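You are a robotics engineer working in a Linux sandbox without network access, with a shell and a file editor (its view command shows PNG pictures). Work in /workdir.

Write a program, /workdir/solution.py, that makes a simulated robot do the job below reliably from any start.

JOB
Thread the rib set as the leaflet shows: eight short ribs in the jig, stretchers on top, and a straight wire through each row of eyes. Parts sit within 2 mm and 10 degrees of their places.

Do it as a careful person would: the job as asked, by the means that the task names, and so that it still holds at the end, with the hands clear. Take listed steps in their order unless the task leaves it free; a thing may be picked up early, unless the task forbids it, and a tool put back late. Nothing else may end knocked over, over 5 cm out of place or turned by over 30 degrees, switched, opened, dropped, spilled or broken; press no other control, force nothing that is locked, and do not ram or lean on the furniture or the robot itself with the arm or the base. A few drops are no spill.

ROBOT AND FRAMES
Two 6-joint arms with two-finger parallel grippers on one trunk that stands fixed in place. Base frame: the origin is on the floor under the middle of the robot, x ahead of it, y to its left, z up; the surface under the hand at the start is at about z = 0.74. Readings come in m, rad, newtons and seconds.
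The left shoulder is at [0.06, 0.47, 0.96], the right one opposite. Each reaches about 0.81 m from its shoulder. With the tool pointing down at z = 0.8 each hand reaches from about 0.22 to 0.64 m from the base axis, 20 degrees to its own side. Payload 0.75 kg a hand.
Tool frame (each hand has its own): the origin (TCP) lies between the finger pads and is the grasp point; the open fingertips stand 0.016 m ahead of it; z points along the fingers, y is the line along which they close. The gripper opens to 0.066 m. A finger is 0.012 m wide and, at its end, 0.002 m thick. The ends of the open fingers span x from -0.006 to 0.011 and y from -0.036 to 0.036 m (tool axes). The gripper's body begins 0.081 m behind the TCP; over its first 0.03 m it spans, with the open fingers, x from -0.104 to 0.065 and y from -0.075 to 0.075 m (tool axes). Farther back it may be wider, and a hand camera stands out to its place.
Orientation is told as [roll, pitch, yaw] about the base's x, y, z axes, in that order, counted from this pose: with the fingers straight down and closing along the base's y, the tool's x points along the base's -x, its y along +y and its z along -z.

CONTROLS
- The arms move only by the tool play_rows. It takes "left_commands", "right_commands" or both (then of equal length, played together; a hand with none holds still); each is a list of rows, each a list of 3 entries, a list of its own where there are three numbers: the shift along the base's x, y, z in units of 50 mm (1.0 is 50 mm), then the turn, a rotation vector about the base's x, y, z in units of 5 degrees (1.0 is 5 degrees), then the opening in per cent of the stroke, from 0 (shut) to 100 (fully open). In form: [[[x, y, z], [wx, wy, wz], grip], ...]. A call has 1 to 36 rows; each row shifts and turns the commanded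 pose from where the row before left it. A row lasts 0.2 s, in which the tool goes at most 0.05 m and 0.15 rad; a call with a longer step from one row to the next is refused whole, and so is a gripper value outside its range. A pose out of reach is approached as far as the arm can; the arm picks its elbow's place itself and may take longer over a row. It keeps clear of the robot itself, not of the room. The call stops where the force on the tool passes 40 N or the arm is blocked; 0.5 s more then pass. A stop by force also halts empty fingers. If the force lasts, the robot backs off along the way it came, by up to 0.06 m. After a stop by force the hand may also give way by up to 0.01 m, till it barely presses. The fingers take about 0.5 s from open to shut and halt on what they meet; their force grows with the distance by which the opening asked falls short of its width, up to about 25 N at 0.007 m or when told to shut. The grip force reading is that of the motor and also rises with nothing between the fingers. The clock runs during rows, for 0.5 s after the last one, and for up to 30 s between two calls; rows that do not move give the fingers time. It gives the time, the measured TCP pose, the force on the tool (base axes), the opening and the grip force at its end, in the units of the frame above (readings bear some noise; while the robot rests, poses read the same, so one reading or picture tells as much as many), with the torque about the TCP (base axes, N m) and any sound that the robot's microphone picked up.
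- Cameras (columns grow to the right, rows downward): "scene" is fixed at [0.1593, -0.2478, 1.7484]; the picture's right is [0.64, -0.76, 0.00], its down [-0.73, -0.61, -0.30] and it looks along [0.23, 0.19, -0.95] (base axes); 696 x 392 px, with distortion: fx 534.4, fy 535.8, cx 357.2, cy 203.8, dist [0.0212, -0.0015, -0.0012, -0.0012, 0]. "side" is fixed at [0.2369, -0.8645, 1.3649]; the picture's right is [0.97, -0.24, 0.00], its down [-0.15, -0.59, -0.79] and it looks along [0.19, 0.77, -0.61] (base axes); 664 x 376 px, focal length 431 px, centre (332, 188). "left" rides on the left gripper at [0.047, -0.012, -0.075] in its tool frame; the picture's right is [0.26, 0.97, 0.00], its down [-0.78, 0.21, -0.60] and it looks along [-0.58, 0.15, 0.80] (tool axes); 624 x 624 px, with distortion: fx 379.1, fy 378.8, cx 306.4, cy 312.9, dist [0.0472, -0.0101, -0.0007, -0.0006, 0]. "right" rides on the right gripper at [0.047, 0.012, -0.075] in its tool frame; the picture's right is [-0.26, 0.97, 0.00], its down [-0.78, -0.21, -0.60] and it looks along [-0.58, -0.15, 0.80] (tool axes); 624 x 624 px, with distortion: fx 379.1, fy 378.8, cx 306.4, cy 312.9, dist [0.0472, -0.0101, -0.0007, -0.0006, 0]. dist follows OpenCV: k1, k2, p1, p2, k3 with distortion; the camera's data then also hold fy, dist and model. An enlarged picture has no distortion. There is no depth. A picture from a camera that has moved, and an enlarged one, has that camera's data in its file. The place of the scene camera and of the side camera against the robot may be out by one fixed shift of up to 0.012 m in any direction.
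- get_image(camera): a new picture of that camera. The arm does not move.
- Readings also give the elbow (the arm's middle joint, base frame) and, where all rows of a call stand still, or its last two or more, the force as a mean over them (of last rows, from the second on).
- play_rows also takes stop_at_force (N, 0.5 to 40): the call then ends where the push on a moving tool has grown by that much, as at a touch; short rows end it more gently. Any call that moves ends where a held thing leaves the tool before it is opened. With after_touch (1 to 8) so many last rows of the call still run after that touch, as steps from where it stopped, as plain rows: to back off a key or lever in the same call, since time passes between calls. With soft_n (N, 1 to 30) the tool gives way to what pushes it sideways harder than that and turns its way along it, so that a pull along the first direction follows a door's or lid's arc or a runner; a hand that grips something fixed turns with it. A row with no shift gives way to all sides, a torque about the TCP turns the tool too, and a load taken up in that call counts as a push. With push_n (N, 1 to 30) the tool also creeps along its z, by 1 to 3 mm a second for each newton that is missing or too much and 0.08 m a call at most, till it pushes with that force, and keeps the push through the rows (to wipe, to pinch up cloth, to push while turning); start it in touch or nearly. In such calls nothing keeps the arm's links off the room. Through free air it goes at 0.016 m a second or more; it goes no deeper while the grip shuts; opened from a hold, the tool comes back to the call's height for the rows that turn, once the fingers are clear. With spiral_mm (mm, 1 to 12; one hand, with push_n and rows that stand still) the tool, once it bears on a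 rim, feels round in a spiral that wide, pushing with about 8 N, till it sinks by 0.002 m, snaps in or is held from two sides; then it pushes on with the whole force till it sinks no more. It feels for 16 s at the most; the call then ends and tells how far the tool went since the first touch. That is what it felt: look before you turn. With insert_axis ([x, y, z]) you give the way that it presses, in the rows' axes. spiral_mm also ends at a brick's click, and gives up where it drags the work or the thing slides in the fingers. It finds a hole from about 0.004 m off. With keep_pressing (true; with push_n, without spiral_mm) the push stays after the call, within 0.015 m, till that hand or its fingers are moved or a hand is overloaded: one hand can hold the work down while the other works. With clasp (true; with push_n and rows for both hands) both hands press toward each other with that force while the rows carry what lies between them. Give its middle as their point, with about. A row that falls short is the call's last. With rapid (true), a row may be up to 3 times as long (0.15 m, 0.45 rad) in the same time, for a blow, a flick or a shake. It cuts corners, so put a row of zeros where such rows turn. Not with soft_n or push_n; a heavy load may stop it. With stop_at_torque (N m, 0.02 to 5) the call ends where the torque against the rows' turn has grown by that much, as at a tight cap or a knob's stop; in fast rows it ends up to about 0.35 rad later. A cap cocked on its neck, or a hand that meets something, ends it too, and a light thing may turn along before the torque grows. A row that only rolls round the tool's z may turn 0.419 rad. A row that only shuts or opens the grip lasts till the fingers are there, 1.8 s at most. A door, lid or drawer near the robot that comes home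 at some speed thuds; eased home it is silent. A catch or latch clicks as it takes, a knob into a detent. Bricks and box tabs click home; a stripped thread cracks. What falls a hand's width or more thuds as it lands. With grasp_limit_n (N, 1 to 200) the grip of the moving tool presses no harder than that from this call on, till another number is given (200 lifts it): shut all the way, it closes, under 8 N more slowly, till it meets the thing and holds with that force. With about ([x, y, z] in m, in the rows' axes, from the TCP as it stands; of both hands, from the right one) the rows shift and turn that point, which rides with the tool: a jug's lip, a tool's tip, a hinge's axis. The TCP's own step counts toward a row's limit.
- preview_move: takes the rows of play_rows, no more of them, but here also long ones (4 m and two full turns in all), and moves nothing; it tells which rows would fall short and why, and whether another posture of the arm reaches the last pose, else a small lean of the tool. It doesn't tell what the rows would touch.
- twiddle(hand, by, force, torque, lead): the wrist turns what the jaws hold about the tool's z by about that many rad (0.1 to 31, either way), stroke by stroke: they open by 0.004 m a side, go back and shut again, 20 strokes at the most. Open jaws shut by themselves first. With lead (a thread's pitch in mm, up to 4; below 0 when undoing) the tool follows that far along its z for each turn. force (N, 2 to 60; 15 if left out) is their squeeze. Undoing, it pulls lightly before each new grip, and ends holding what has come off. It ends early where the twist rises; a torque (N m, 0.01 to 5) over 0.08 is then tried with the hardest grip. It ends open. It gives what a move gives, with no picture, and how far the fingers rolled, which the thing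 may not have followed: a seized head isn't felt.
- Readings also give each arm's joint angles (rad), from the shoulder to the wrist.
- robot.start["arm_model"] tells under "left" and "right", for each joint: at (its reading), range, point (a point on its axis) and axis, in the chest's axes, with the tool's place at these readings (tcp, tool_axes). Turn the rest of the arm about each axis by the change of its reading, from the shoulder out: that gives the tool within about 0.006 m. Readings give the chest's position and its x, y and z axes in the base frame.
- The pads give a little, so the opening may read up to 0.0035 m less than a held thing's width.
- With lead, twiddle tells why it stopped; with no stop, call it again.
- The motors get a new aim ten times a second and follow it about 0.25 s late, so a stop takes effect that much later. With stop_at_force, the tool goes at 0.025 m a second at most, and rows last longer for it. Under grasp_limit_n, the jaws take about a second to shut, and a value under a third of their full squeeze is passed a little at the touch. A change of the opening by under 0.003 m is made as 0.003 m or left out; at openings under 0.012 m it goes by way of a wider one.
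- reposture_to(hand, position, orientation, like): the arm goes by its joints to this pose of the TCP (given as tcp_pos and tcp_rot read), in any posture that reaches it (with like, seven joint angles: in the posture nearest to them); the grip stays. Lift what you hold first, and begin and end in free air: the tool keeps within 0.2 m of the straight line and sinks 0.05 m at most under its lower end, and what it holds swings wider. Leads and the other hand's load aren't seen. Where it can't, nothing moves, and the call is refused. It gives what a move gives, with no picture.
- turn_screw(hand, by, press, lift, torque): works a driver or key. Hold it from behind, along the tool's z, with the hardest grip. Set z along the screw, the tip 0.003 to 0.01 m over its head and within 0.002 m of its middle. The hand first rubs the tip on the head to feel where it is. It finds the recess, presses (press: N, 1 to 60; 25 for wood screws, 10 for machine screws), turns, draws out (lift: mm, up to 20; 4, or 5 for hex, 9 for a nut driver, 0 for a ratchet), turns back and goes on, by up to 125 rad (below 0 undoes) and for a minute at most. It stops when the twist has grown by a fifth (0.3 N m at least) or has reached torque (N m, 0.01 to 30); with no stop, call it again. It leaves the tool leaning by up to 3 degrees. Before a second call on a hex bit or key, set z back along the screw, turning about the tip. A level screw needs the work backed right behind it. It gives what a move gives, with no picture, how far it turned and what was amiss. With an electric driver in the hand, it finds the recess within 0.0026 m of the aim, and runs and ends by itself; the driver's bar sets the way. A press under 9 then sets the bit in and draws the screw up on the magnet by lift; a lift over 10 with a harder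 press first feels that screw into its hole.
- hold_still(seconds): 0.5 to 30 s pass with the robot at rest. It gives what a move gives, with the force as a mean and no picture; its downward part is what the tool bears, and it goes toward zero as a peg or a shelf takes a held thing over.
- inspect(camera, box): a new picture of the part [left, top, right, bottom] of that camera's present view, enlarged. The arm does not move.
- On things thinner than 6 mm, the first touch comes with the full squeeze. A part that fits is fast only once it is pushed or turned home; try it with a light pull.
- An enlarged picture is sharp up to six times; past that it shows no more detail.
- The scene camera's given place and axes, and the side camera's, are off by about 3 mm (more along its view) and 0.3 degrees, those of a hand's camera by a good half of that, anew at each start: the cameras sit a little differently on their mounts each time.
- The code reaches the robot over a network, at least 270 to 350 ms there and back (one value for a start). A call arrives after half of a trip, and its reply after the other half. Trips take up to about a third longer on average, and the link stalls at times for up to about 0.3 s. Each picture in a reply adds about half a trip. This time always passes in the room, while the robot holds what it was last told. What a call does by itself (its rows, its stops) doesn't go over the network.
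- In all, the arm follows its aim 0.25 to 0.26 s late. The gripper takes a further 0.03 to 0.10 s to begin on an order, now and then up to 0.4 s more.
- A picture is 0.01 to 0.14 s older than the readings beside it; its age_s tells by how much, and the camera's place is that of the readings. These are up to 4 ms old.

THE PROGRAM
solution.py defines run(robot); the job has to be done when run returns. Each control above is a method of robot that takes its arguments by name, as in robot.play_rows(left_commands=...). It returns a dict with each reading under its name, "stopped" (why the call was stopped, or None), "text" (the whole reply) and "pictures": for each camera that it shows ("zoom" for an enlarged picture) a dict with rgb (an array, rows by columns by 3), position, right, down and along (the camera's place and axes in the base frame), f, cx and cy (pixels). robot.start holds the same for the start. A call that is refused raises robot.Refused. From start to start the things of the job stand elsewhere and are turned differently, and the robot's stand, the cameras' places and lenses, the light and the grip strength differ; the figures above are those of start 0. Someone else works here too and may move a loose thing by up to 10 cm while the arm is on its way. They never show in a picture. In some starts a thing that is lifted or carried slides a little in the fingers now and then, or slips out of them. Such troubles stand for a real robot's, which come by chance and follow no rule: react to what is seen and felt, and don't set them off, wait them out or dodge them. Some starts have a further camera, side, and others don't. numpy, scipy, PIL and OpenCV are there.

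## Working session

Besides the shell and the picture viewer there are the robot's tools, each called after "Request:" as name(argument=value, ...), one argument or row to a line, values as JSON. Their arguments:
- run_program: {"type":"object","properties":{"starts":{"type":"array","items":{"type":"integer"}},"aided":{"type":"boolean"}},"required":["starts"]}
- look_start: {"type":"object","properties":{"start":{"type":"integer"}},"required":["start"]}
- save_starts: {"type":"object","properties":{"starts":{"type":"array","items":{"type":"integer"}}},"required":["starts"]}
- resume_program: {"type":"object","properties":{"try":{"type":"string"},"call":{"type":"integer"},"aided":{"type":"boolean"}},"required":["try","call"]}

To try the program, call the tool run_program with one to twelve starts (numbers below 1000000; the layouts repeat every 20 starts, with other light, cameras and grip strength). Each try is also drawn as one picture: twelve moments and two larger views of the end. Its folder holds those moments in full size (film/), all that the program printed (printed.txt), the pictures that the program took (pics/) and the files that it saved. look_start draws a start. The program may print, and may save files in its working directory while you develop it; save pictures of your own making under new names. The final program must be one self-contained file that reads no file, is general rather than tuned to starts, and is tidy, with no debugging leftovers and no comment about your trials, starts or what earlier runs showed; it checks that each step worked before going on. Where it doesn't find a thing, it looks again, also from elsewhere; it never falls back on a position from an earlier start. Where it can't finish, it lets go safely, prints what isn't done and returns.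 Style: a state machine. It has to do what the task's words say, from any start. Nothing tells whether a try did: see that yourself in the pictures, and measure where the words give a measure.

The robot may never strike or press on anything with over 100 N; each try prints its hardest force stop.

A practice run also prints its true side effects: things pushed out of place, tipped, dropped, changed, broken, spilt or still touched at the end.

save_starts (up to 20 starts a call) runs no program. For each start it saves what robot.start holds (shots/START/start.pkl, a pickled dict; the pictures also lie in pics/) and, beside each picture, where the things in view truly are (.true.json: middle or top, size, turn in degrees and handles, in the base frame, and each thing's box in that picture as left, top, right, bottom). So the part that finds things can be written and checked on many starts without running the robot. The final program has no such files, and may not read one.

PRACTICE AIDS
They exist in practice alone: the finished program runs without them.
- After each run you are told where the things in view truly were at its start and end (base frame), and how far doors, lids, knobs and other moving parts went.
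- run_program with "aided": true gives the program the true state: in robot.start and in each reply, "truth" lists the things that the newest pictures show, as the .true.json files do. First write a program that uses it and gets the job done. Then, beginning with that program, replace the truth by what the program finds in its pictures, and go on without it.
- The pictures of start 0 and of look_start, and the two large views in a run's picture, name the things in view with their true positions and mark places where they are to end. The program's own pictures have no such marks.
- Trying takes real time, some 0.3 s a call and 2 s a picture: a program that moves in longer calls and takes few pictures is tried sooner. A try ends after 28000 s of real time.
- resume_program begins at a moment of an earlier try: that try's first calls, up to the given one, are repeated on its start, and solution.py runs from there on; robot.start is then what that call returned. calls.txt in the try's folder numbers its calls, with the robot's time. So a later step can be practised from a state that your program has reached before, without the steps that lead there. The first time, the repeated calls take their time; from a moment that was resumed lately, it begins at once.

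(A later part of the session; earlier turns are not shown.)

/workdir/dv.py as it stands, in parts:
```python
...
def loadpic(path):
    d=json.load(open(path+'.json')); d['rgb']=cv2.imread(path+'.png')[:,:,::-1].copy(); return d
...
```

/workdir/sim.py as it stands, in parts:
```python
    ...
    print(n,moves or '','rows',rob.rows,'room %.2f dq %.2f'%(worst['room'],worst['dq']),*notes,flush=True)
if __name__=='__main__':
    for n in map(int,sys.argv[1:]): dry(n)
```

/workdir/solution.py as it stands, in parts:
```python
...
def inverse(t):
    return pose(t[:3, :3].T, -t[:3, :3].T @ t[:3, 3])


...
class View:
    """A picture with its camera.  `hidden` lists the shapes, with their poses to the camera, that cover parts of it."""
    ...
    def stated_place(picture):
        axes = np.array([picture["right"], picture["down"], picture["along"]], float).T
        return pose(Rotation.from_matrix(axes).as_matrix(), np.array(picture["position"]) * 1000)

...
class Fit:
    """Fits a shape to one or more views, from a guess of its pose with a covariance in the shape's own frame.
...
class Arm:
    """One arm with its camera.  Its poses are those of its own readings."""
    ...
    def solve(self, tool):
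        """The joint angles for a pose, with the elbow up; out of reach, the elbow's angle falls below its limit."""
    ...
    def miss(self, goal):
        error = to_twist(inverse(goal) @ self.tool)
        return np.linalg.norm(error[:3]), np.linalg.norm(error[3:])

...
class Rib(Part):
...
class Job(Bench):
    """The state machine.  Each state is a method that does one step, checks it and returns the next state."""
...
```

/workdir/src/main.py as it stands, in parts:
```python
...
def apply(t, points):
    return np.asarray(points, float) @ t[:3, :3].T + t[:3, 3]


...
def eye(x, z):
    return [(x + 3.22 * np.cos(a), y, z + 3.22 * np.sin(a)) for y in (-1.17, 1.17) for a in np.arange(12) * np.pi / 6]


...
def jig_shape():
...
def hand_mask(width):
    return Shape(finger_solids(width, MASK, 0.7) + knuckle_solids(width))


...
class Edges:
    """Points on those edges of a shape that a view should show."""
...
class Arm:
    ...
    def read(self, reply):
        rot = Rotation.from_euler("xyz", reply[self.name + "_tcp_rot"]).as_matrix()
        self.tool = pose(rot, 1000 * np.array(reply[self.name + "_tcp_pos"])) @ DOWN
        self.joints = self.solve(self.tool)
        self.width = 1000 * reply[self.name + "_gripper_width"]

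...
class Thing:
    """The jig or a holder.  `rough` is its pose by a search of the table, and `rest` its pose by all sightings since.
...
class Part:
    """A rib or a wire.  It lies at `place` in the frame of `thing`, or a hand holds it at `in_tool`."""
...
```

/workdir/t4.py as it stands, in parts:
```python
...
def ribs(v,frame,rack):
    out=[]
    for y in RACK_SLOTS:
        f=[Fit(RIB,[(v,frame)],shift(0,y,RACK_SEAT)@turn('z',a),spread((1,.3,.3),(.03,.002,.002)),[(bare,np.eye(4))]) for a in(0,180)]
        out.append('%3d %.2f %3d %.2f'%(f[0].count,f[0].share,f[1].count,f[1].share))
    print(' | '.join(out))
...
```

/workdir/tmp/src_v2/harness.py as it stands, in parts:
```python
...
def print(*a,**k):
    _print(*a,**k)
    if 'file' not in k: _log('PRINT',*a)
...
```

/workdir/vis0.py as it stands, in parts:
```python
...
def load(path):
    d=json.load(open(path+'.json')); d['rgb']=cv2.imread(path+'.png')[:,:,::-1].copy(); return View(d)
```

```bash
cd /workdir && cat > tmp/sheet2.py <<'E'
import sys,cv2,numpy as np
d,out=sys.argv[1],sys.argv[2]; ims=[]
for k in sys.argv[3:]:
    im=cv2.imread(f'runs/{d}/pics/{k[:-1]}_'+{'L':'left','R':'right'}[k[-1]]+'.png')
    im=cv2.resize(im,(468,468),interpolation=cv2.INTER_AREA); cv2.putText(im,k,(8,26),0,.8,(0,255,255),2); ims.append(im)
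while len(ims)%4: ims.append(np.zeros_like(ims[0]))
cv2.imwrite(out,np.vstack([np.hstack(ims[i:i+4]) for i in range(0,len(ims),4)]))
E
python3 tmp/sheet2.py 040_start237602 tmp/s1.png 150R 153L 159L 163L 171L 175L 179R 182L 185L 192R 194R 198R 202R 204R 208R 216R
python3 tmp/sheet2.py 039_start103312 tmp/s2.png 015L 021L 024L 028R 033L 038R 043L 048R
python3 tmp/sheet2.py 039_start158817 tmp/s3.png 301R 303R 305R 313R 316R 324L 327R 330R 332R 334R 337R 342R
```

```text
(no output)
```

View /workdir/tmp/s1.png

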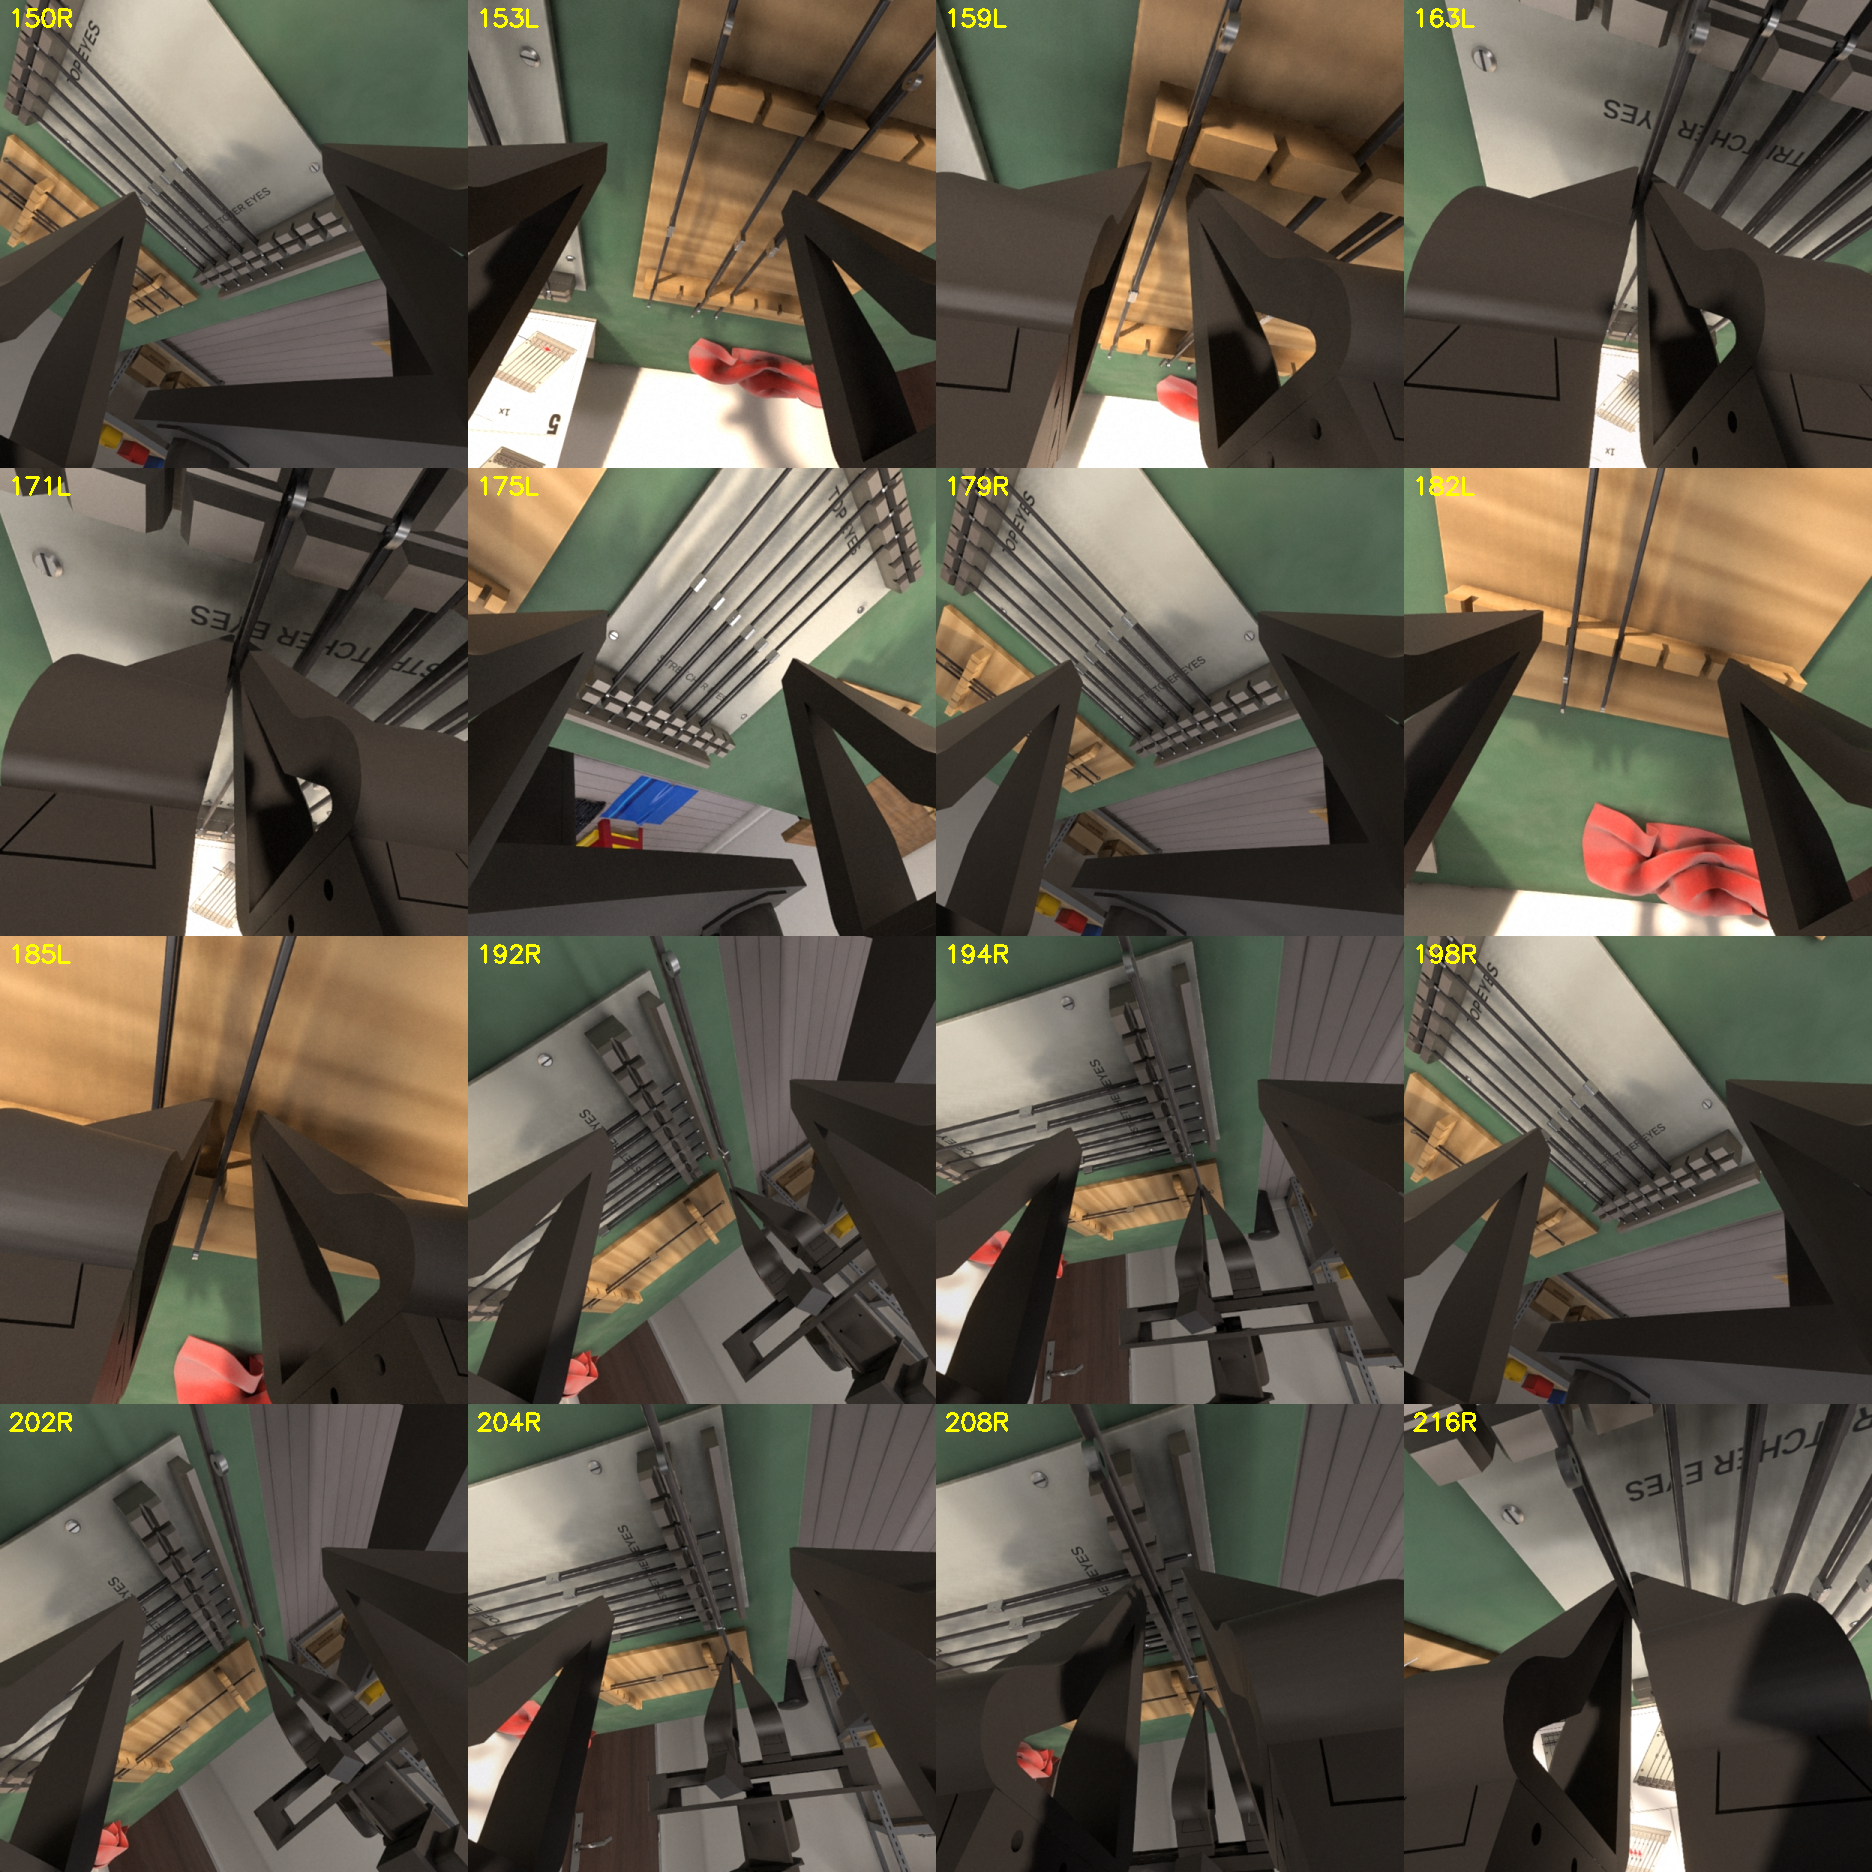

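View /workdir/tmp/s2.png

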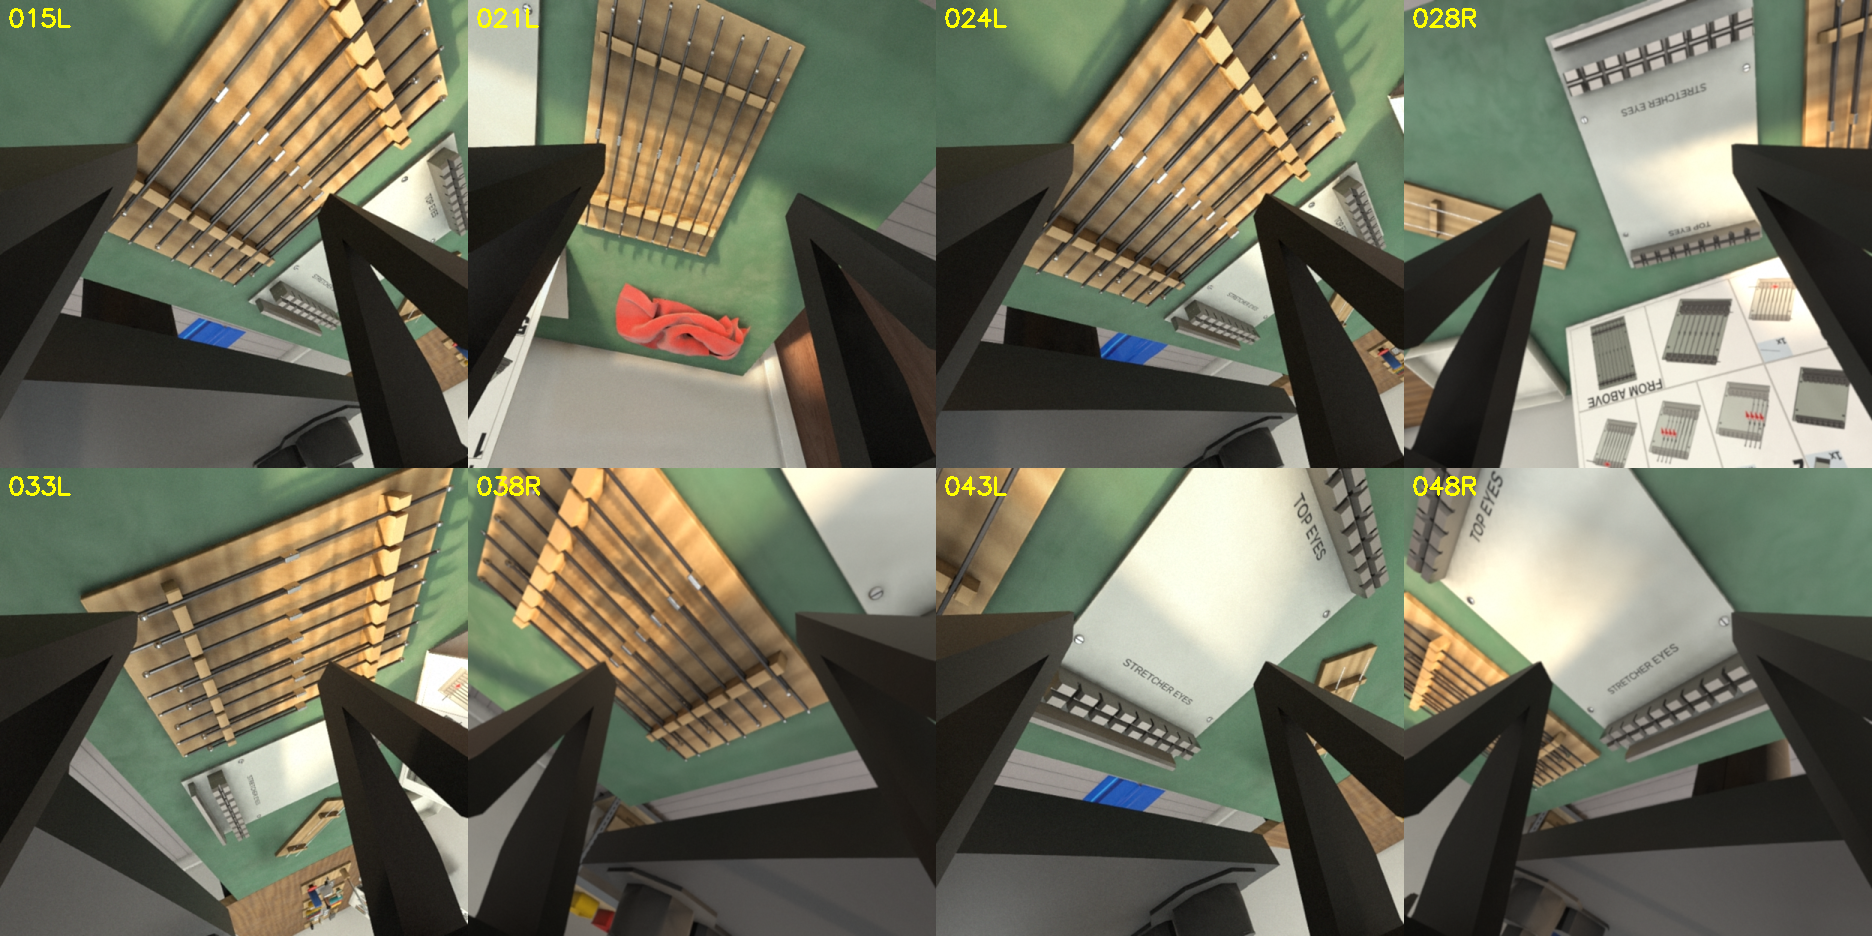

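View /workdir/tmp/s3.png

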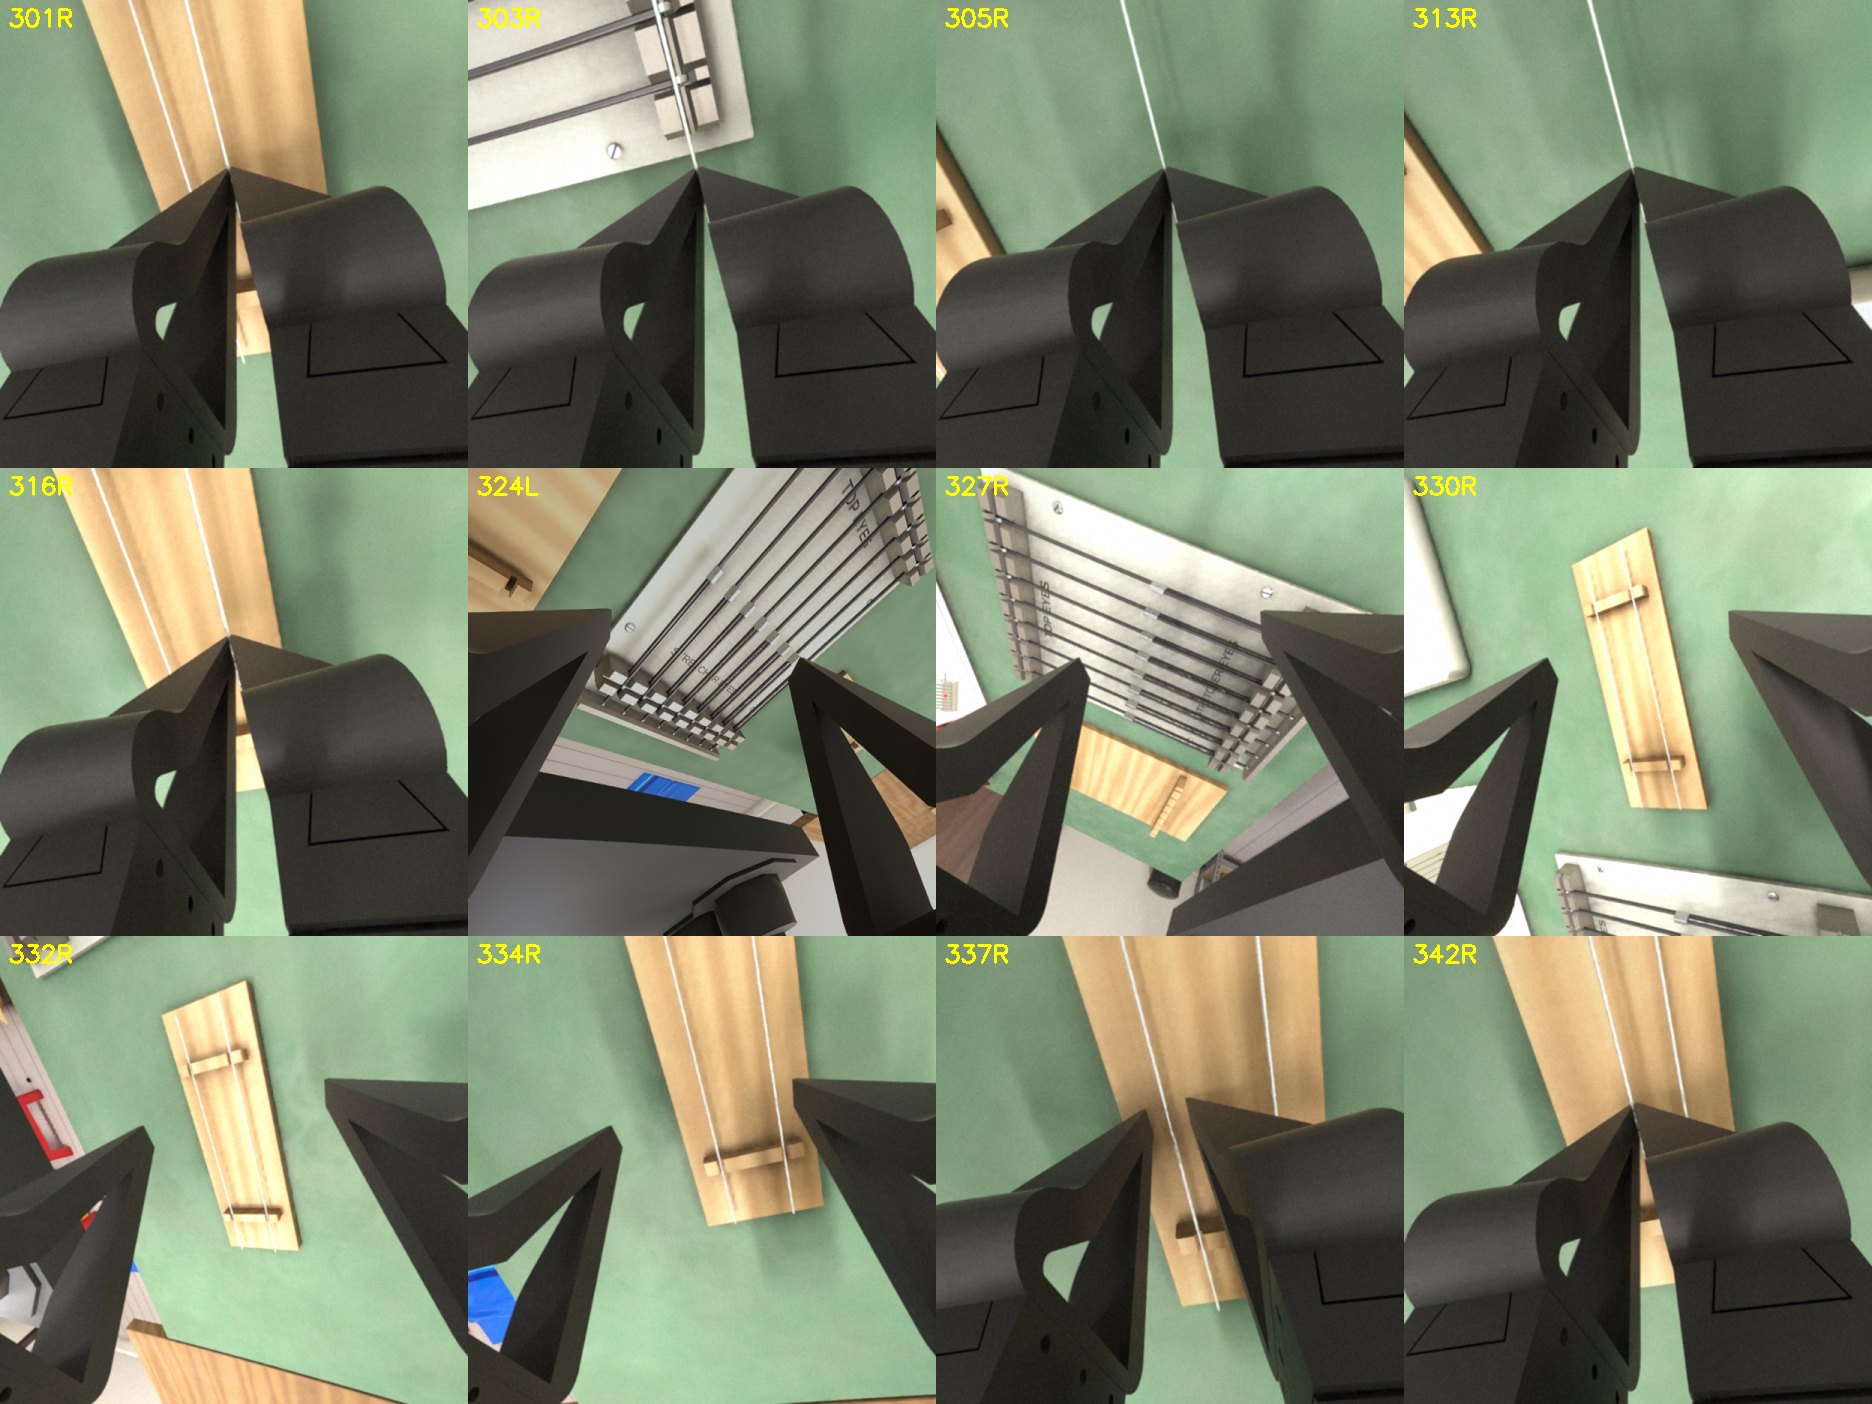

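Request:
save_starts(
  starts=[114413,125514,136615,147716,169918,171019,182120,193232,204346,215458,226501,248703,259804,261905,272007,283108,294209,305310,316411,327526],
)

```text
shots/114413: start.pkl, pics/000_scene.true.json, pics/000_right.true.json, pics/000_left.true.json, pics/000_side.true.json
shots/125514: start.pkl, pics/000_scene.true.json, pics/000_right.true.json, pics/000_left.true.json, pics/000_side.true.json
shots/136615: start.pkl, pics/000_scene.true.json, pics/000_right.true.json, pics/000_left.true.json, pics/000_side.true.json
shots/147716: start.pkl, pics/000_scene.true.json, pics/000_right.true.json, pics/000_left.true.json, pics/000_side.true.json
shots/169918: start.pkl, pics/000_scene.true.json, pics/000_right.true.json, pics/000_left.true.json, pics/000_side.true.json
shots/171019: start.pkl, pics/000_scene.true.json, pics/000_right.true.json, pics/000_left.true.json, pics/000_side.true.json
shots/182120: start.pkl, pics/000_scene.true.json, pics/000_right.true.json, pics/000_left.true.json, pics/000_side.true.json
shots/193232: start.pkl, pics/000_scene.true.json, pics/000_right.true.json, pics/000_left.true.json, pics/000_side.true.json
shots/204346: start.pkl, pics/000_scene.true.json, pics/000_right.true.json, pics/000_left.true.json, pics/000_side.true.json
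shots/215458: start.pkl, pics/000_scene.true.json, pics/000_right.true.json, pics/000_left.true.json, pics/000_side.true.json
shots/226501: start.pkl, pics/000_scene.true.json, pics/000_right.true.json, pics/000_left.true.json, pics/000_side.true.json
shots/248703: start.pkl, pics/000_scene.true.json, pics/000_right.true.json, pics/000_left.true.json, pics/000_side.true.json
shots/259804: start.pkl, pics/000_scene.true.json, pics/000_right.true.json, pics/000_left.true.json, pics/000_side.true.json
shots/261905: start.pkl, pics/000_scene.true.json, pics/000_right.true.json, pics/000_left.true.json, pics/000_side.true.json
shots/272007: start.pkl, pics/000_scene.true.json, pics/000_right.true.json, pics/000_left.true.json, pics/000_side.true.json
shots/283108: start.pkl, pics/000_scene.true.json, pics/000_right.true.json, pics/000_left.true.json, pics/000_side.true.json
shots/294209: start.pkl, pics/000_scene.true.json, pics/000_right.true.json, pics/000_left.true.json, pics/000_side.true.json
shots/305310: start.pkl, pics/000_scene.true.json, pics/000_right.true.json, pics/000_left.true.json, pics/000_side.true.json
shots/316411: start.pkl, pics/000_scene.true.json, pics/000_right.true.json, pics/000_left.true.json, pics/000_side.true.json
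shots/327526: start.pkl, pics/000_scene.true.json, pics/000_right.true.json, pics/000_left.true.json, pics/000_side.true.json
```

Request:
save_starts(
  starts=[338640],
)

```text
shots/338640: start.pkl, pics/000_scene.true.json, pics/000_right.true.json, pics/000_left.true.json, pics/000_side.true.json
```

```bash
cd /workdir && nproc && free -g | head -2 && cat > tmp/rp4.py <<'E'
"""Teleport replay that keeps in step with the pictures, and prints the margins of the checks."""
import os
os.environ['OMP_NUM_THREADS']=os.environ['OPENBLAS_NUM_THREADS']='1'
import sys; sys.path.insert(0,'/workdir')
from dv import *
cv2.setNumThreads(1)
import traceback, importlib.util
run,n=sys.argv[1],sys.argv[2]
spec=importlib.util.spec_from_file_location('m',sys.argv[3] if len(sys.argv)>3 else f'runs/{run}_start{n}/solution.py'); M=importlib.util.module_from_spec(spec); spec.loader.exec_module(M)
start=pickle.load(open(f'shots/{n}/start.pkl','rb'))
files=sorted(glob.glob(f'runs/{run}_start{n}/pics/*.png'),key=lambda f:int(os.path.basename(f).split('_')[0]))
files=[f[:-4] for f in files if not os.path.basename(f).startswith('000_')]
class End(BaseException): pass
class Rob:
    class Refused(Exception): pass
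    def __init__(s): s.start=start
    def get_image(s,camera):
        f=files.pop(0)
        if not f.endswith(camera): print('DIVERGED',f); raise End()
        return {'pictures':{camera:loadpic(f)}}
rob=Rob(); job=M.Job(rob); stated={a.name:M.inverse(a.tool)@M.View.stated_place(start['pictures'][a.name]) for a in job.arms}
T=M.Arm.timed
def tm(s,tools,pace):
    p=T(s,tools,pace); s._end=tools[-1]; return p
def drive(s,rows,free): s.tool=s._end; s.joints=s.solve(s.tool)
def grip(s,o): s.opening=o; s.width=max(o,1.8 if o==0 and s.squeeze>100 else 0)
V=M.Arm.view
def view(s,p=None):
    if p is None:
        if not files: raise End()
        f=files.pop(0)
        if not f.endswith(s.name): print('DIVERGED',f); raise End()
        p=loadpic(f); t=M.View.stated_place(p)@M.inverse(stated[s.name]); d=s.miss(t)
        if d[0]>15: print('far',f[-12:],d)
        s.tool=t; s.joints=s.solve(t); view.last=os.path.basename(f); view.arm=s
    return V(s,p)
view.last=''
M.Arm.timed=tm; M.Arm.drive=drive; M.Arm.grip=grip; M.Arm.view=view
S=M.Rib.seated
def se(r,k,**kw):
    if not kw: return S(r,k)
    a=view.arm
    return not(files and files[0].endswith(a.name) and a.miss(M.View.stated_place(loadpic(files[0]))@M.inverse(stated[a.name]))[0]<15)
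M.Rib.seated=se
FI=M.Fit.__init__
def fi(f,*a,**k):
    FI(f,*a,**k); st=[x.name for x in traceback.extract_stack()][:-1]
    st=[x for x in st if x not in('<module>','run','<genexpr>','<listcomp>','ri')]
    if 'find' not in st: print('FIT',view.last,'/'.join(st),f.count,'%.2f %.2f'%(f.share,f.weakest))
    if st[-3:]==['pass_rib','aim_at','fit']: print('PASS',n,view.last,'jig %.0f %.0f'%tuple(job.jig.rest[:2,3]),f.count,'%.2f'%f.share)
M.Fit.__init__=fi
RI=M.Job.ribs_in
def ri(s,thing,seats,arms):
    r=RI(s,thing,seats,arms)
    if len(r)>1: print('SURVEY',view.last,thing.name,[None if x is None else int(np.sign(x.place[0,0])) for x in r])
    return r
M.Job.ribs_in=ri
try: job.run()
except End: pass
print('LEFT',len(files))
E
mkdir -p tmp/rp4 && ls -d runs/039_* runs/040_* | sed 's/runs\///; s/_start/ /' | timeout 570 xargs -P $(nproc) -L1 sh -c 'python3 tmp/rp4.py $0 $1 > tmp/rp4/$1.txt 2>&1'; grep -h PASS tmp/rp4/*.txt | sort -k8 -n | head -30; grep -H "LEFT\|DIVERGED\|Setback" tmp/rp4/*.txt
```

```text
2
               total        used        free      shared  buff/cache   available
Mem:               3           0           3           0           0           3
PASS 327526 094_right jig 456 -114 191 0.44
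PASS 103312 148_right jig 410 -113 189 0.45
PASS 171019 211_right jig 460 34 195 0.46
PASS 327526 132_right jig 456 -115 130 0.47
PASS 136615 191_right jig 460 -18 193 0.50
PASS 327526 168_right jig 456 -115 136 0.54
PASS 103312 208_right jig 410 -113 194 0.55
PASS 259804 163_right jig 412 -66 201 0.55
PASS 316411 140_right jig 465 -64 193 0.55
PASS 237602 194_right jig 510 33 152 0.56
PASS 147716 210_right jig 413 -16 192 0.57
PASS 158817 122_right jig 408 -113 185 0.58
PASS 305310 186_right jig 462 -10 191 0.58
PASS 316411 212_right jig 464 -64 164 0.58
PASS 204346 169_right jig 456 -115 134 0.60
PASS 316411 176_right jig 464 -64 154 0.60
PASS 136615 226_right jig 459 -18 154 0.61
PASS 316411 248_right jig 464 -64 176 0.61
PASS 259804 200_right jig 412 -66 149 0.62
PASS 327526 247_right jig 456 -115 165 0.62
PASS 204346 093_right jig 456 -114 194 0.64
PASS 327526 210_right jig 456 -115 132 0.64
PASS 338640 099_right jig 412 -117 186 0.64
PASS 158817 185_right jig 408 -112 191 0.66
PASS 305310 226_right jig 462 -10 137 0.66
PASS 103312 242_right jig 410 -113 222 0.67
PASS 182120 096_right jig 411 -117 189 0.67
PASS 103312 276_right jig 409 -113 198 0.69
PASS 259804 235_right jig 412 -65 159 0.69
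PASS 125514 149_right jig 418 -115 149 0.73
tmp/rp4/103312.txt:Setback: a rib is missing.
tmp/rp4/103312.txt:LEFT 0
tmp/rp4/114413.txt:Setback: the rib is not where it was.
tmp/rp4/114413.txt:DIVERGED runs/039_start114413/pics/029_left
tmp/rp4/114413.txt:LEFT 86
tmp/rp4/125514.txt:LEFT 0
tmp/rp4/136615.txt:Setback: the wire is not where it was.
tmp/rp4/136615.txt:DIVERGED runs/039_start136615/pics/303_left
tmp/rp4/136615.txt:LEFT 31
tmp/rp4/147716.txt:Setback: the jig is not where it was.
tmp/rp4/147716.txt:DIVERGED runs/039_start147716/pics/224_right
tmp/rp4/147716.txt:LEFT 40
tmp/rp4/158817.txt:Setback: the jig is not where it was.
tmp/rp4/158817.txt:DIVERGED runs/039_start158817/pics/316_right
tmp/rp4/158817.txt:LEFT 38
tmp/rp4/169918.txt:Setback: the rib is not where it was.
tmp/rp4/169918.txt:DIVERGED runs/039_start169918/pics/107_left
tmp/rp4/169918.txt:LEFT 73
tmp/rp4/171019.txt:Setback: the jig is not where it was.
tmp/rp4/171019.txt:DIVERGED runs/039_start171019/pics/354_left
tmp/rp4/171019.txt:LEFT 7
tmp/rp4/182120.txt:DIVERGED runs/039_start182120/pics/122_left
tmp/rp4/182120.txt:LEFT 79
tmp/rp4/193232.txt:Setback: the left arm has no way to its goal.
tmp/rp4/193232.txt:DIVERGED runs/039_start193232/pics/090_right
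tmp/rp4/193232.txt:LEFT 87
tmp/rp4/204346.txt:Setback: the rib is not where it was.
tmp/rp4/204346.txt:DIVERGED runs/039_start204346/pics/195_left
tmp/rp4/204346.txt:LEFT 70
tmp/rp4/215458.txt:Setback: the rib is not where it was.
tmp/rp4/215458.txt:DIVERGED runs/039_start215458/pics/107_left
tmp/rp4/215458.txt:LEFT 66
tmp/rp4/226501.txt:Setback: the rib is not where it was.
tmp/rp4/226501.txt:DIVERGED runs/040_start226501/pics/103_left
tmp/rp4/226501.txt:LEFT 70
tmp/rp4/237602.txt:DIVERGED runs/040_start237602/pics/216_right
tmp/rp4/237602.txt:LEFT 51
tmp/rp4/248703.txt:Setback: the wire is not where it was.
tmp/rp4/248703.txt:DIVERGED runs/040_start248703/pics/283_left
tmp/rp4/248703.txt:LEFT 24
tmp/rp4/259804.txt:LEFT 0
tmp/rp4/261905.txt:Setback: the rib is not where it was.
tmp/rp4/261905.txt:DIVERGED runs/040_start261905/pics/141_left
tmp/rp4/261905.txt:LEFT 63
tmp/rp4/272007.txt:Setback: the left arm has no way to its goal.
tmp/rp4/272007.txt:DIVERGED runs/040_start272007/pics/057_left
tmp/rp4/272007.txt:LEFT 80
tmp/rp4/283108.txt:Setback: the rib is not where it was.
tmp/rp4/283108.txt:DIVERGED runs/040_start283108/pics/198_left
tmp/rp4/283108.txt:LEFT 44
tmp/rp4/294209.txt:Setback: the rib is not where it was.
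tmp/rp4/294209.txt:DIVERGED runs/040_start294209/pics/134_left
tmp/rp4/294209.txt:LEFT 64
tmp/rp4/305310.txt:Setback: a rib seems to have left its slot.
tmp/rp4/305310.txt:LEFT 0
tmp/rp4/316411.txt:LEFT 0
tmp/rp4/327526.txt:Setback: the wire is not where it was.
tmp/rp4/327526.txt:DIVERGED runs/040_start327526/pics/354_left
tmp/rp4/327526.txt:LEFT 23
tmp/rp4/338640.txt:DIVERGED runs/040_start338640/pics/125_left
tmp/rp4/338640.txt:LEFT 80
```

```bash
cd /workdir && python3 - <<'E'
s=open('tmp/rp4.py').read()
s=s.replace("M.Fit.__init__=fi","""M.Fit.__init__=fi
AA=M.Job.aim_at
def aa(s,part,sights,doubt=M.Part.KNOWN):
    if len(sights)==2:
        pickle.dump(dict(place=part.place,doubt=doubt,views=[(dict(rgb=v.rgb,f=v.f[0],fy=v.f[1],cx=v.centre[0],cy=v.centre[1],dist=v.dist),v.place,v.arm.mount,v.arm.width,fr) for v,fr in sights],jig=s.jig.rest),open(f'tmp/pass/{n}_{view.last[:3]}.pkl','wb'))
    return AA(s,part,sights,doubt)
M.Job.aim_at=aa""")
open('tmp/rp5.py','w').write(s)
E
mkdir -p tmp/pass && ls -d runs/039_* runs/040_* | sed 's/runs\///; s/_start/ /' | timeout 570 xargs -P 2 -L1 sh -c 'python3 tmp/rp5.py $0 $1 > /dev/null 2>&1'; ls tmp/pass | wc -l
cat > tmp/passfit.py <<'E'
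import sys,glob,pickle,cv2,numpy as np
sys.path.insert(0,'/workdir'); import solution as M
jig=M.Thing("jig",M.jig_shape(),"metal",(160,105),M.COMB_MASK)
def load(f):
    d=pickle.load(open(f,'rb'))
    d['sights']=[(M.View(p,pl,[(M.hand_mask(round(w*2)/2),M.inverse(m))]),fr) for p,pl,m,w,fr in d['views']]
    return d
def fit(d,guess,doubt,seed=0): return M.Fit(M.RIB,d['sights'],guess,doubt,[(jig.bare,np.eye(4))],M.Edges,seed)
def off(d,f): return (M.apply(M.inverse(d['place'])@f.pose,[(-70,0,0),(70,0,0)])-[(-70,0,0),(70,0,0)]).ravel()
def draw(d,f):
    out=[]
    for v,fr in d['sights']:
        im=np.clip(255*(v.rgb[...,::-1]/255.)**.7,0,255).astype(np.uint8); im=cv2.resize(im,None,fx=1.5,fy=1.5)
        e=M.Edges(v,M.RIB,fr@f.pose,[(jig.bare,fr)])
        for p in e.pixels: cv2.circle(im,(int(p[0]*1.5+.75),int(p[1]*1.5+.75)),1,(0,0,255),-1)
        out.append(im[:640,240:700])
    return np.hstack(out)
if __name__=='__main__':
    np.set_printoptions(precision=1,suppress=True,linewidth=200); ims=[]
    for f in sorted(glob.glob('tmp/pass/*.pkl')):
        d=load(f); a=fit(d,d['place'],d['doubt']); b=max((fit(d,d['place'],d['doubt']*k,s) for s,k in((1,1),(2,2),(3,4),(4,4))),key=lambda f:f.share)
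        print(f[9:-4],'%3d %.2f'%(a.count,a.share),off(d,a),'| best %.2f'%b.share,off(d,b)-off(d,a))
        im=draw(d,a); cv2.putText(im,f[9:-4]+' %.2f'%a.share,(8,26),0,.8,(0,255,255),2); ims.append((a.share,im))
    ims=[i for _,i in sorted(ims,key=lambda x:x[0])[:4]]
    cv2.imwrite('tmp/s1.png',np.vstack([np.hstack(ims[:2]),np.hstack(ims[2:])]))
E
python3 tmp/passfit.py
```

```text
37
103312_148 189 0.45 [ 0.   3.3 -2.2 -0.   2.  -0.6] | best 0.46 [-0.   0.   0.  -0.   0.1 -0. ]
103312_208 194 0.55 [ 0.   1.   0.1 -0.   0.1  0.5] | best 0.55 [ 0.  -0.   0.   0.  -0.   0.1]
103312_242 222 0.67 [ 0.   0.6  1.4 -0.   0.1  0.7] | best 0.67 [0. 0. 0. 0. 0. 0.]
103312_276 198 0.69 [ 0.   2.7  0.4 -0.   1.3  1.1] | best 0.69 [-0.  0.  0. -0. -0.  0.]
125514_111 144 0.74 [ 0.  -0.6 -2.  -0.  -0.  -0.7] | best 0.74 [ 0.  0. -0.  0.  0. -0.]
125514_149 149 0.73 [ 0.   1.2  1.1 -0.   1.1  1.5] | best 0.73 [-0.  -0.   0.  -0.  -0.   0.2]
125514_184 175 0.74 [0.  2.  2.4 0.  1.5 2.3] | best 0.74 [ 0.  0. -0.  0. -0. -0.]
125514_219 213 0.76 [ 0.   1.3  2.7 -0.   0.6  2.8] | best 0.76 [ 0. -0. -0.  0. -0. -0.]
125514_254 210 0.76 [ 0.2  1.2 -8.3 -0.2  0.7  1.3] | best 0.77 [ 0.   0.   0.  -0.   0.1  0.1]
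136615_191 193 0.50 [ 0.   1.   6.6 -0.   1.7  4.5] | best 0.56 [ 0.1 -0.3  0.5  0.1 -0.1  1. ]
136615_226 154 0.61 [ 0.   1.5 -3.8 -0.   1.6  0.9] | best 0.62 [ 0.   0.   0.   0.  -0.   0.1]
147716_210 192 0.57 [0.  2.2 1.5 0.  1.5 1.4] | best 0.57 [-0.   0.   0.  -0.  -0.   0.1]
158817_122 185 0.58 [ 0.   2.4  0.5 -0.   1.1  0.1] | best 0.58 [-0.  -0.   0.  -0.  -0.   0.1]
158817_185 191 0.66 [0.  0.7 2.5 0.  0.7 1.7] | best 0.67 [-0. -0.  0. -0. -0.  0.]
158817_219 204 0.79 [0.  0.1 2.4 0.  0.3 1.8] | best 0.80 [0.  0.  0.  0.  0.  0.1]
158817_255 189 0.81 [ 0.1  0.1 -7.5 -0.1  0.1  0.1] | best 0.82 [0.  0.  0.  0.  0.1 0.1]
171019_211 195 0.46 [-0.   1.6  2.4 -0.   1.   1.8] | best 0.47 [-0.1 -0.   0.1 -0.1  0.   0.4]
182120_096 189 0.67 [ 0.   1.8  0.1 -0.   1.1  0.2] | best 0.67 [-0. -0. -0. -0. -0. -0.]
204346_093 194 0.64 [-0.  -0.8  1.1 -0.  -1.1  0.2] | best 0.69 [ 0.  -0.  -0.   0.  -0.   0.3]
204346_132 133 0.75 [ 0.  -1.7 -0.  -0.  -1.2 -0.3] | best 0.76 [-0.1  0.  -0.  -0.1  0.  -0.1]
204346_169 134 0.60 [ 0.  -1.   1.8 -0.  -1.3 -0.5] | best 0.61 [ 0.  -0.   0.   0.  -0.  -0.4]
237602_194 152 0.56 [0.1 2.  1.6 0.1 0.9 3.6] | best 0.52 [-0.1 -0.9  7.  -0.1  0.4  1.9]
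259804_163 201 0.55 [  0.4   1.7 -16.1  -0.4   1.2  -0.5] | best 0.55 [ 0.   0.  -0.  -0.  -0.   0.3]
259804_200 149 0.62 [ 0.   0.4  1.5 -0.   0.4  1.9] | best 0.63 [ 0.  -0.   0.   0.  -0.   0.1]
259804_235 159 0.69 [ 0.   0.6  1.9 -0.   0.9  1.5] | best 0.69 [-0.  -0.   0.  -0.  -0.   0.1]
305310_186 191 0.58 [0.  0.4 4.9 0.  0.2 3.6] | best 0.58 [ 0.  -0.   0.   0.  -0.   0.2]
305310_226 137 0.66 [-0.   1.1 -0.6 -0.   0.8 -0.3] | best 0.66 [-0. -0.  0. -0. -0. -0.]
316411_140 193 0.55 [ 0.  -0.   2.4 -0.   0.5  1.9] | best 0.55 [-0.1 -0.   0.  -0.  -0.   0.1]
316411_176 154 0.60 [ 0.   0.1 -1.6 -0.  -0.1 -0.6] | best 0.62 [ 0.  -0.   0.4  0.   0.1 -0.5]
316411_212 164 0.58 [ 0.   0.7  2.8 -0.   0.9  1. ] | best 0.66 [-0.  -0.3  0.2 -0.  -0.3  2.5]
316411_248 176 0.61 [ 0.   0.1 -0.8 -0.   0.6 -0.3] | best 0.61 [-0. -0. -0. -0.  0.  0.]
327526_094 191 0.44 [-0.   1.4  1.6 -0.   0.7  0.9] | best 0.45 [-0.   0.   0.1 -0.  -0.   0.3]
327526_132 130 0.47 [-0.   0.7  1.4 -0.   0.5  1.3] | best 0.60 [ 0.  -0.1  0.6  0.  -0.3  1.1]
327526_168 136 0.54 [ 0.   1.1 -4.3 -0.   0.6 -0.1] | best 0.55 [-0.   0.1 -0.1  0.   0.  -0.2]
327526_210 132 0.64 [ 0.  -0.1 -1.9 -0.  -0.6  1.2] | best 0.64 [ 0.  -0.  -0.   0.  -0.  -0.1]
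327526_247 165 0.62 [-0.   1.7 -0.7 -0.   1.   0.3] | best 0.63 [-0.  -0.   0.  -0.  -0.   0.1]
338640_099 186 0.64 [ 0.  -0.  -0.8  0.  -0.  -0.3] | best 0.64 [ 0. -0. -0.  0.  0. -0.]
```

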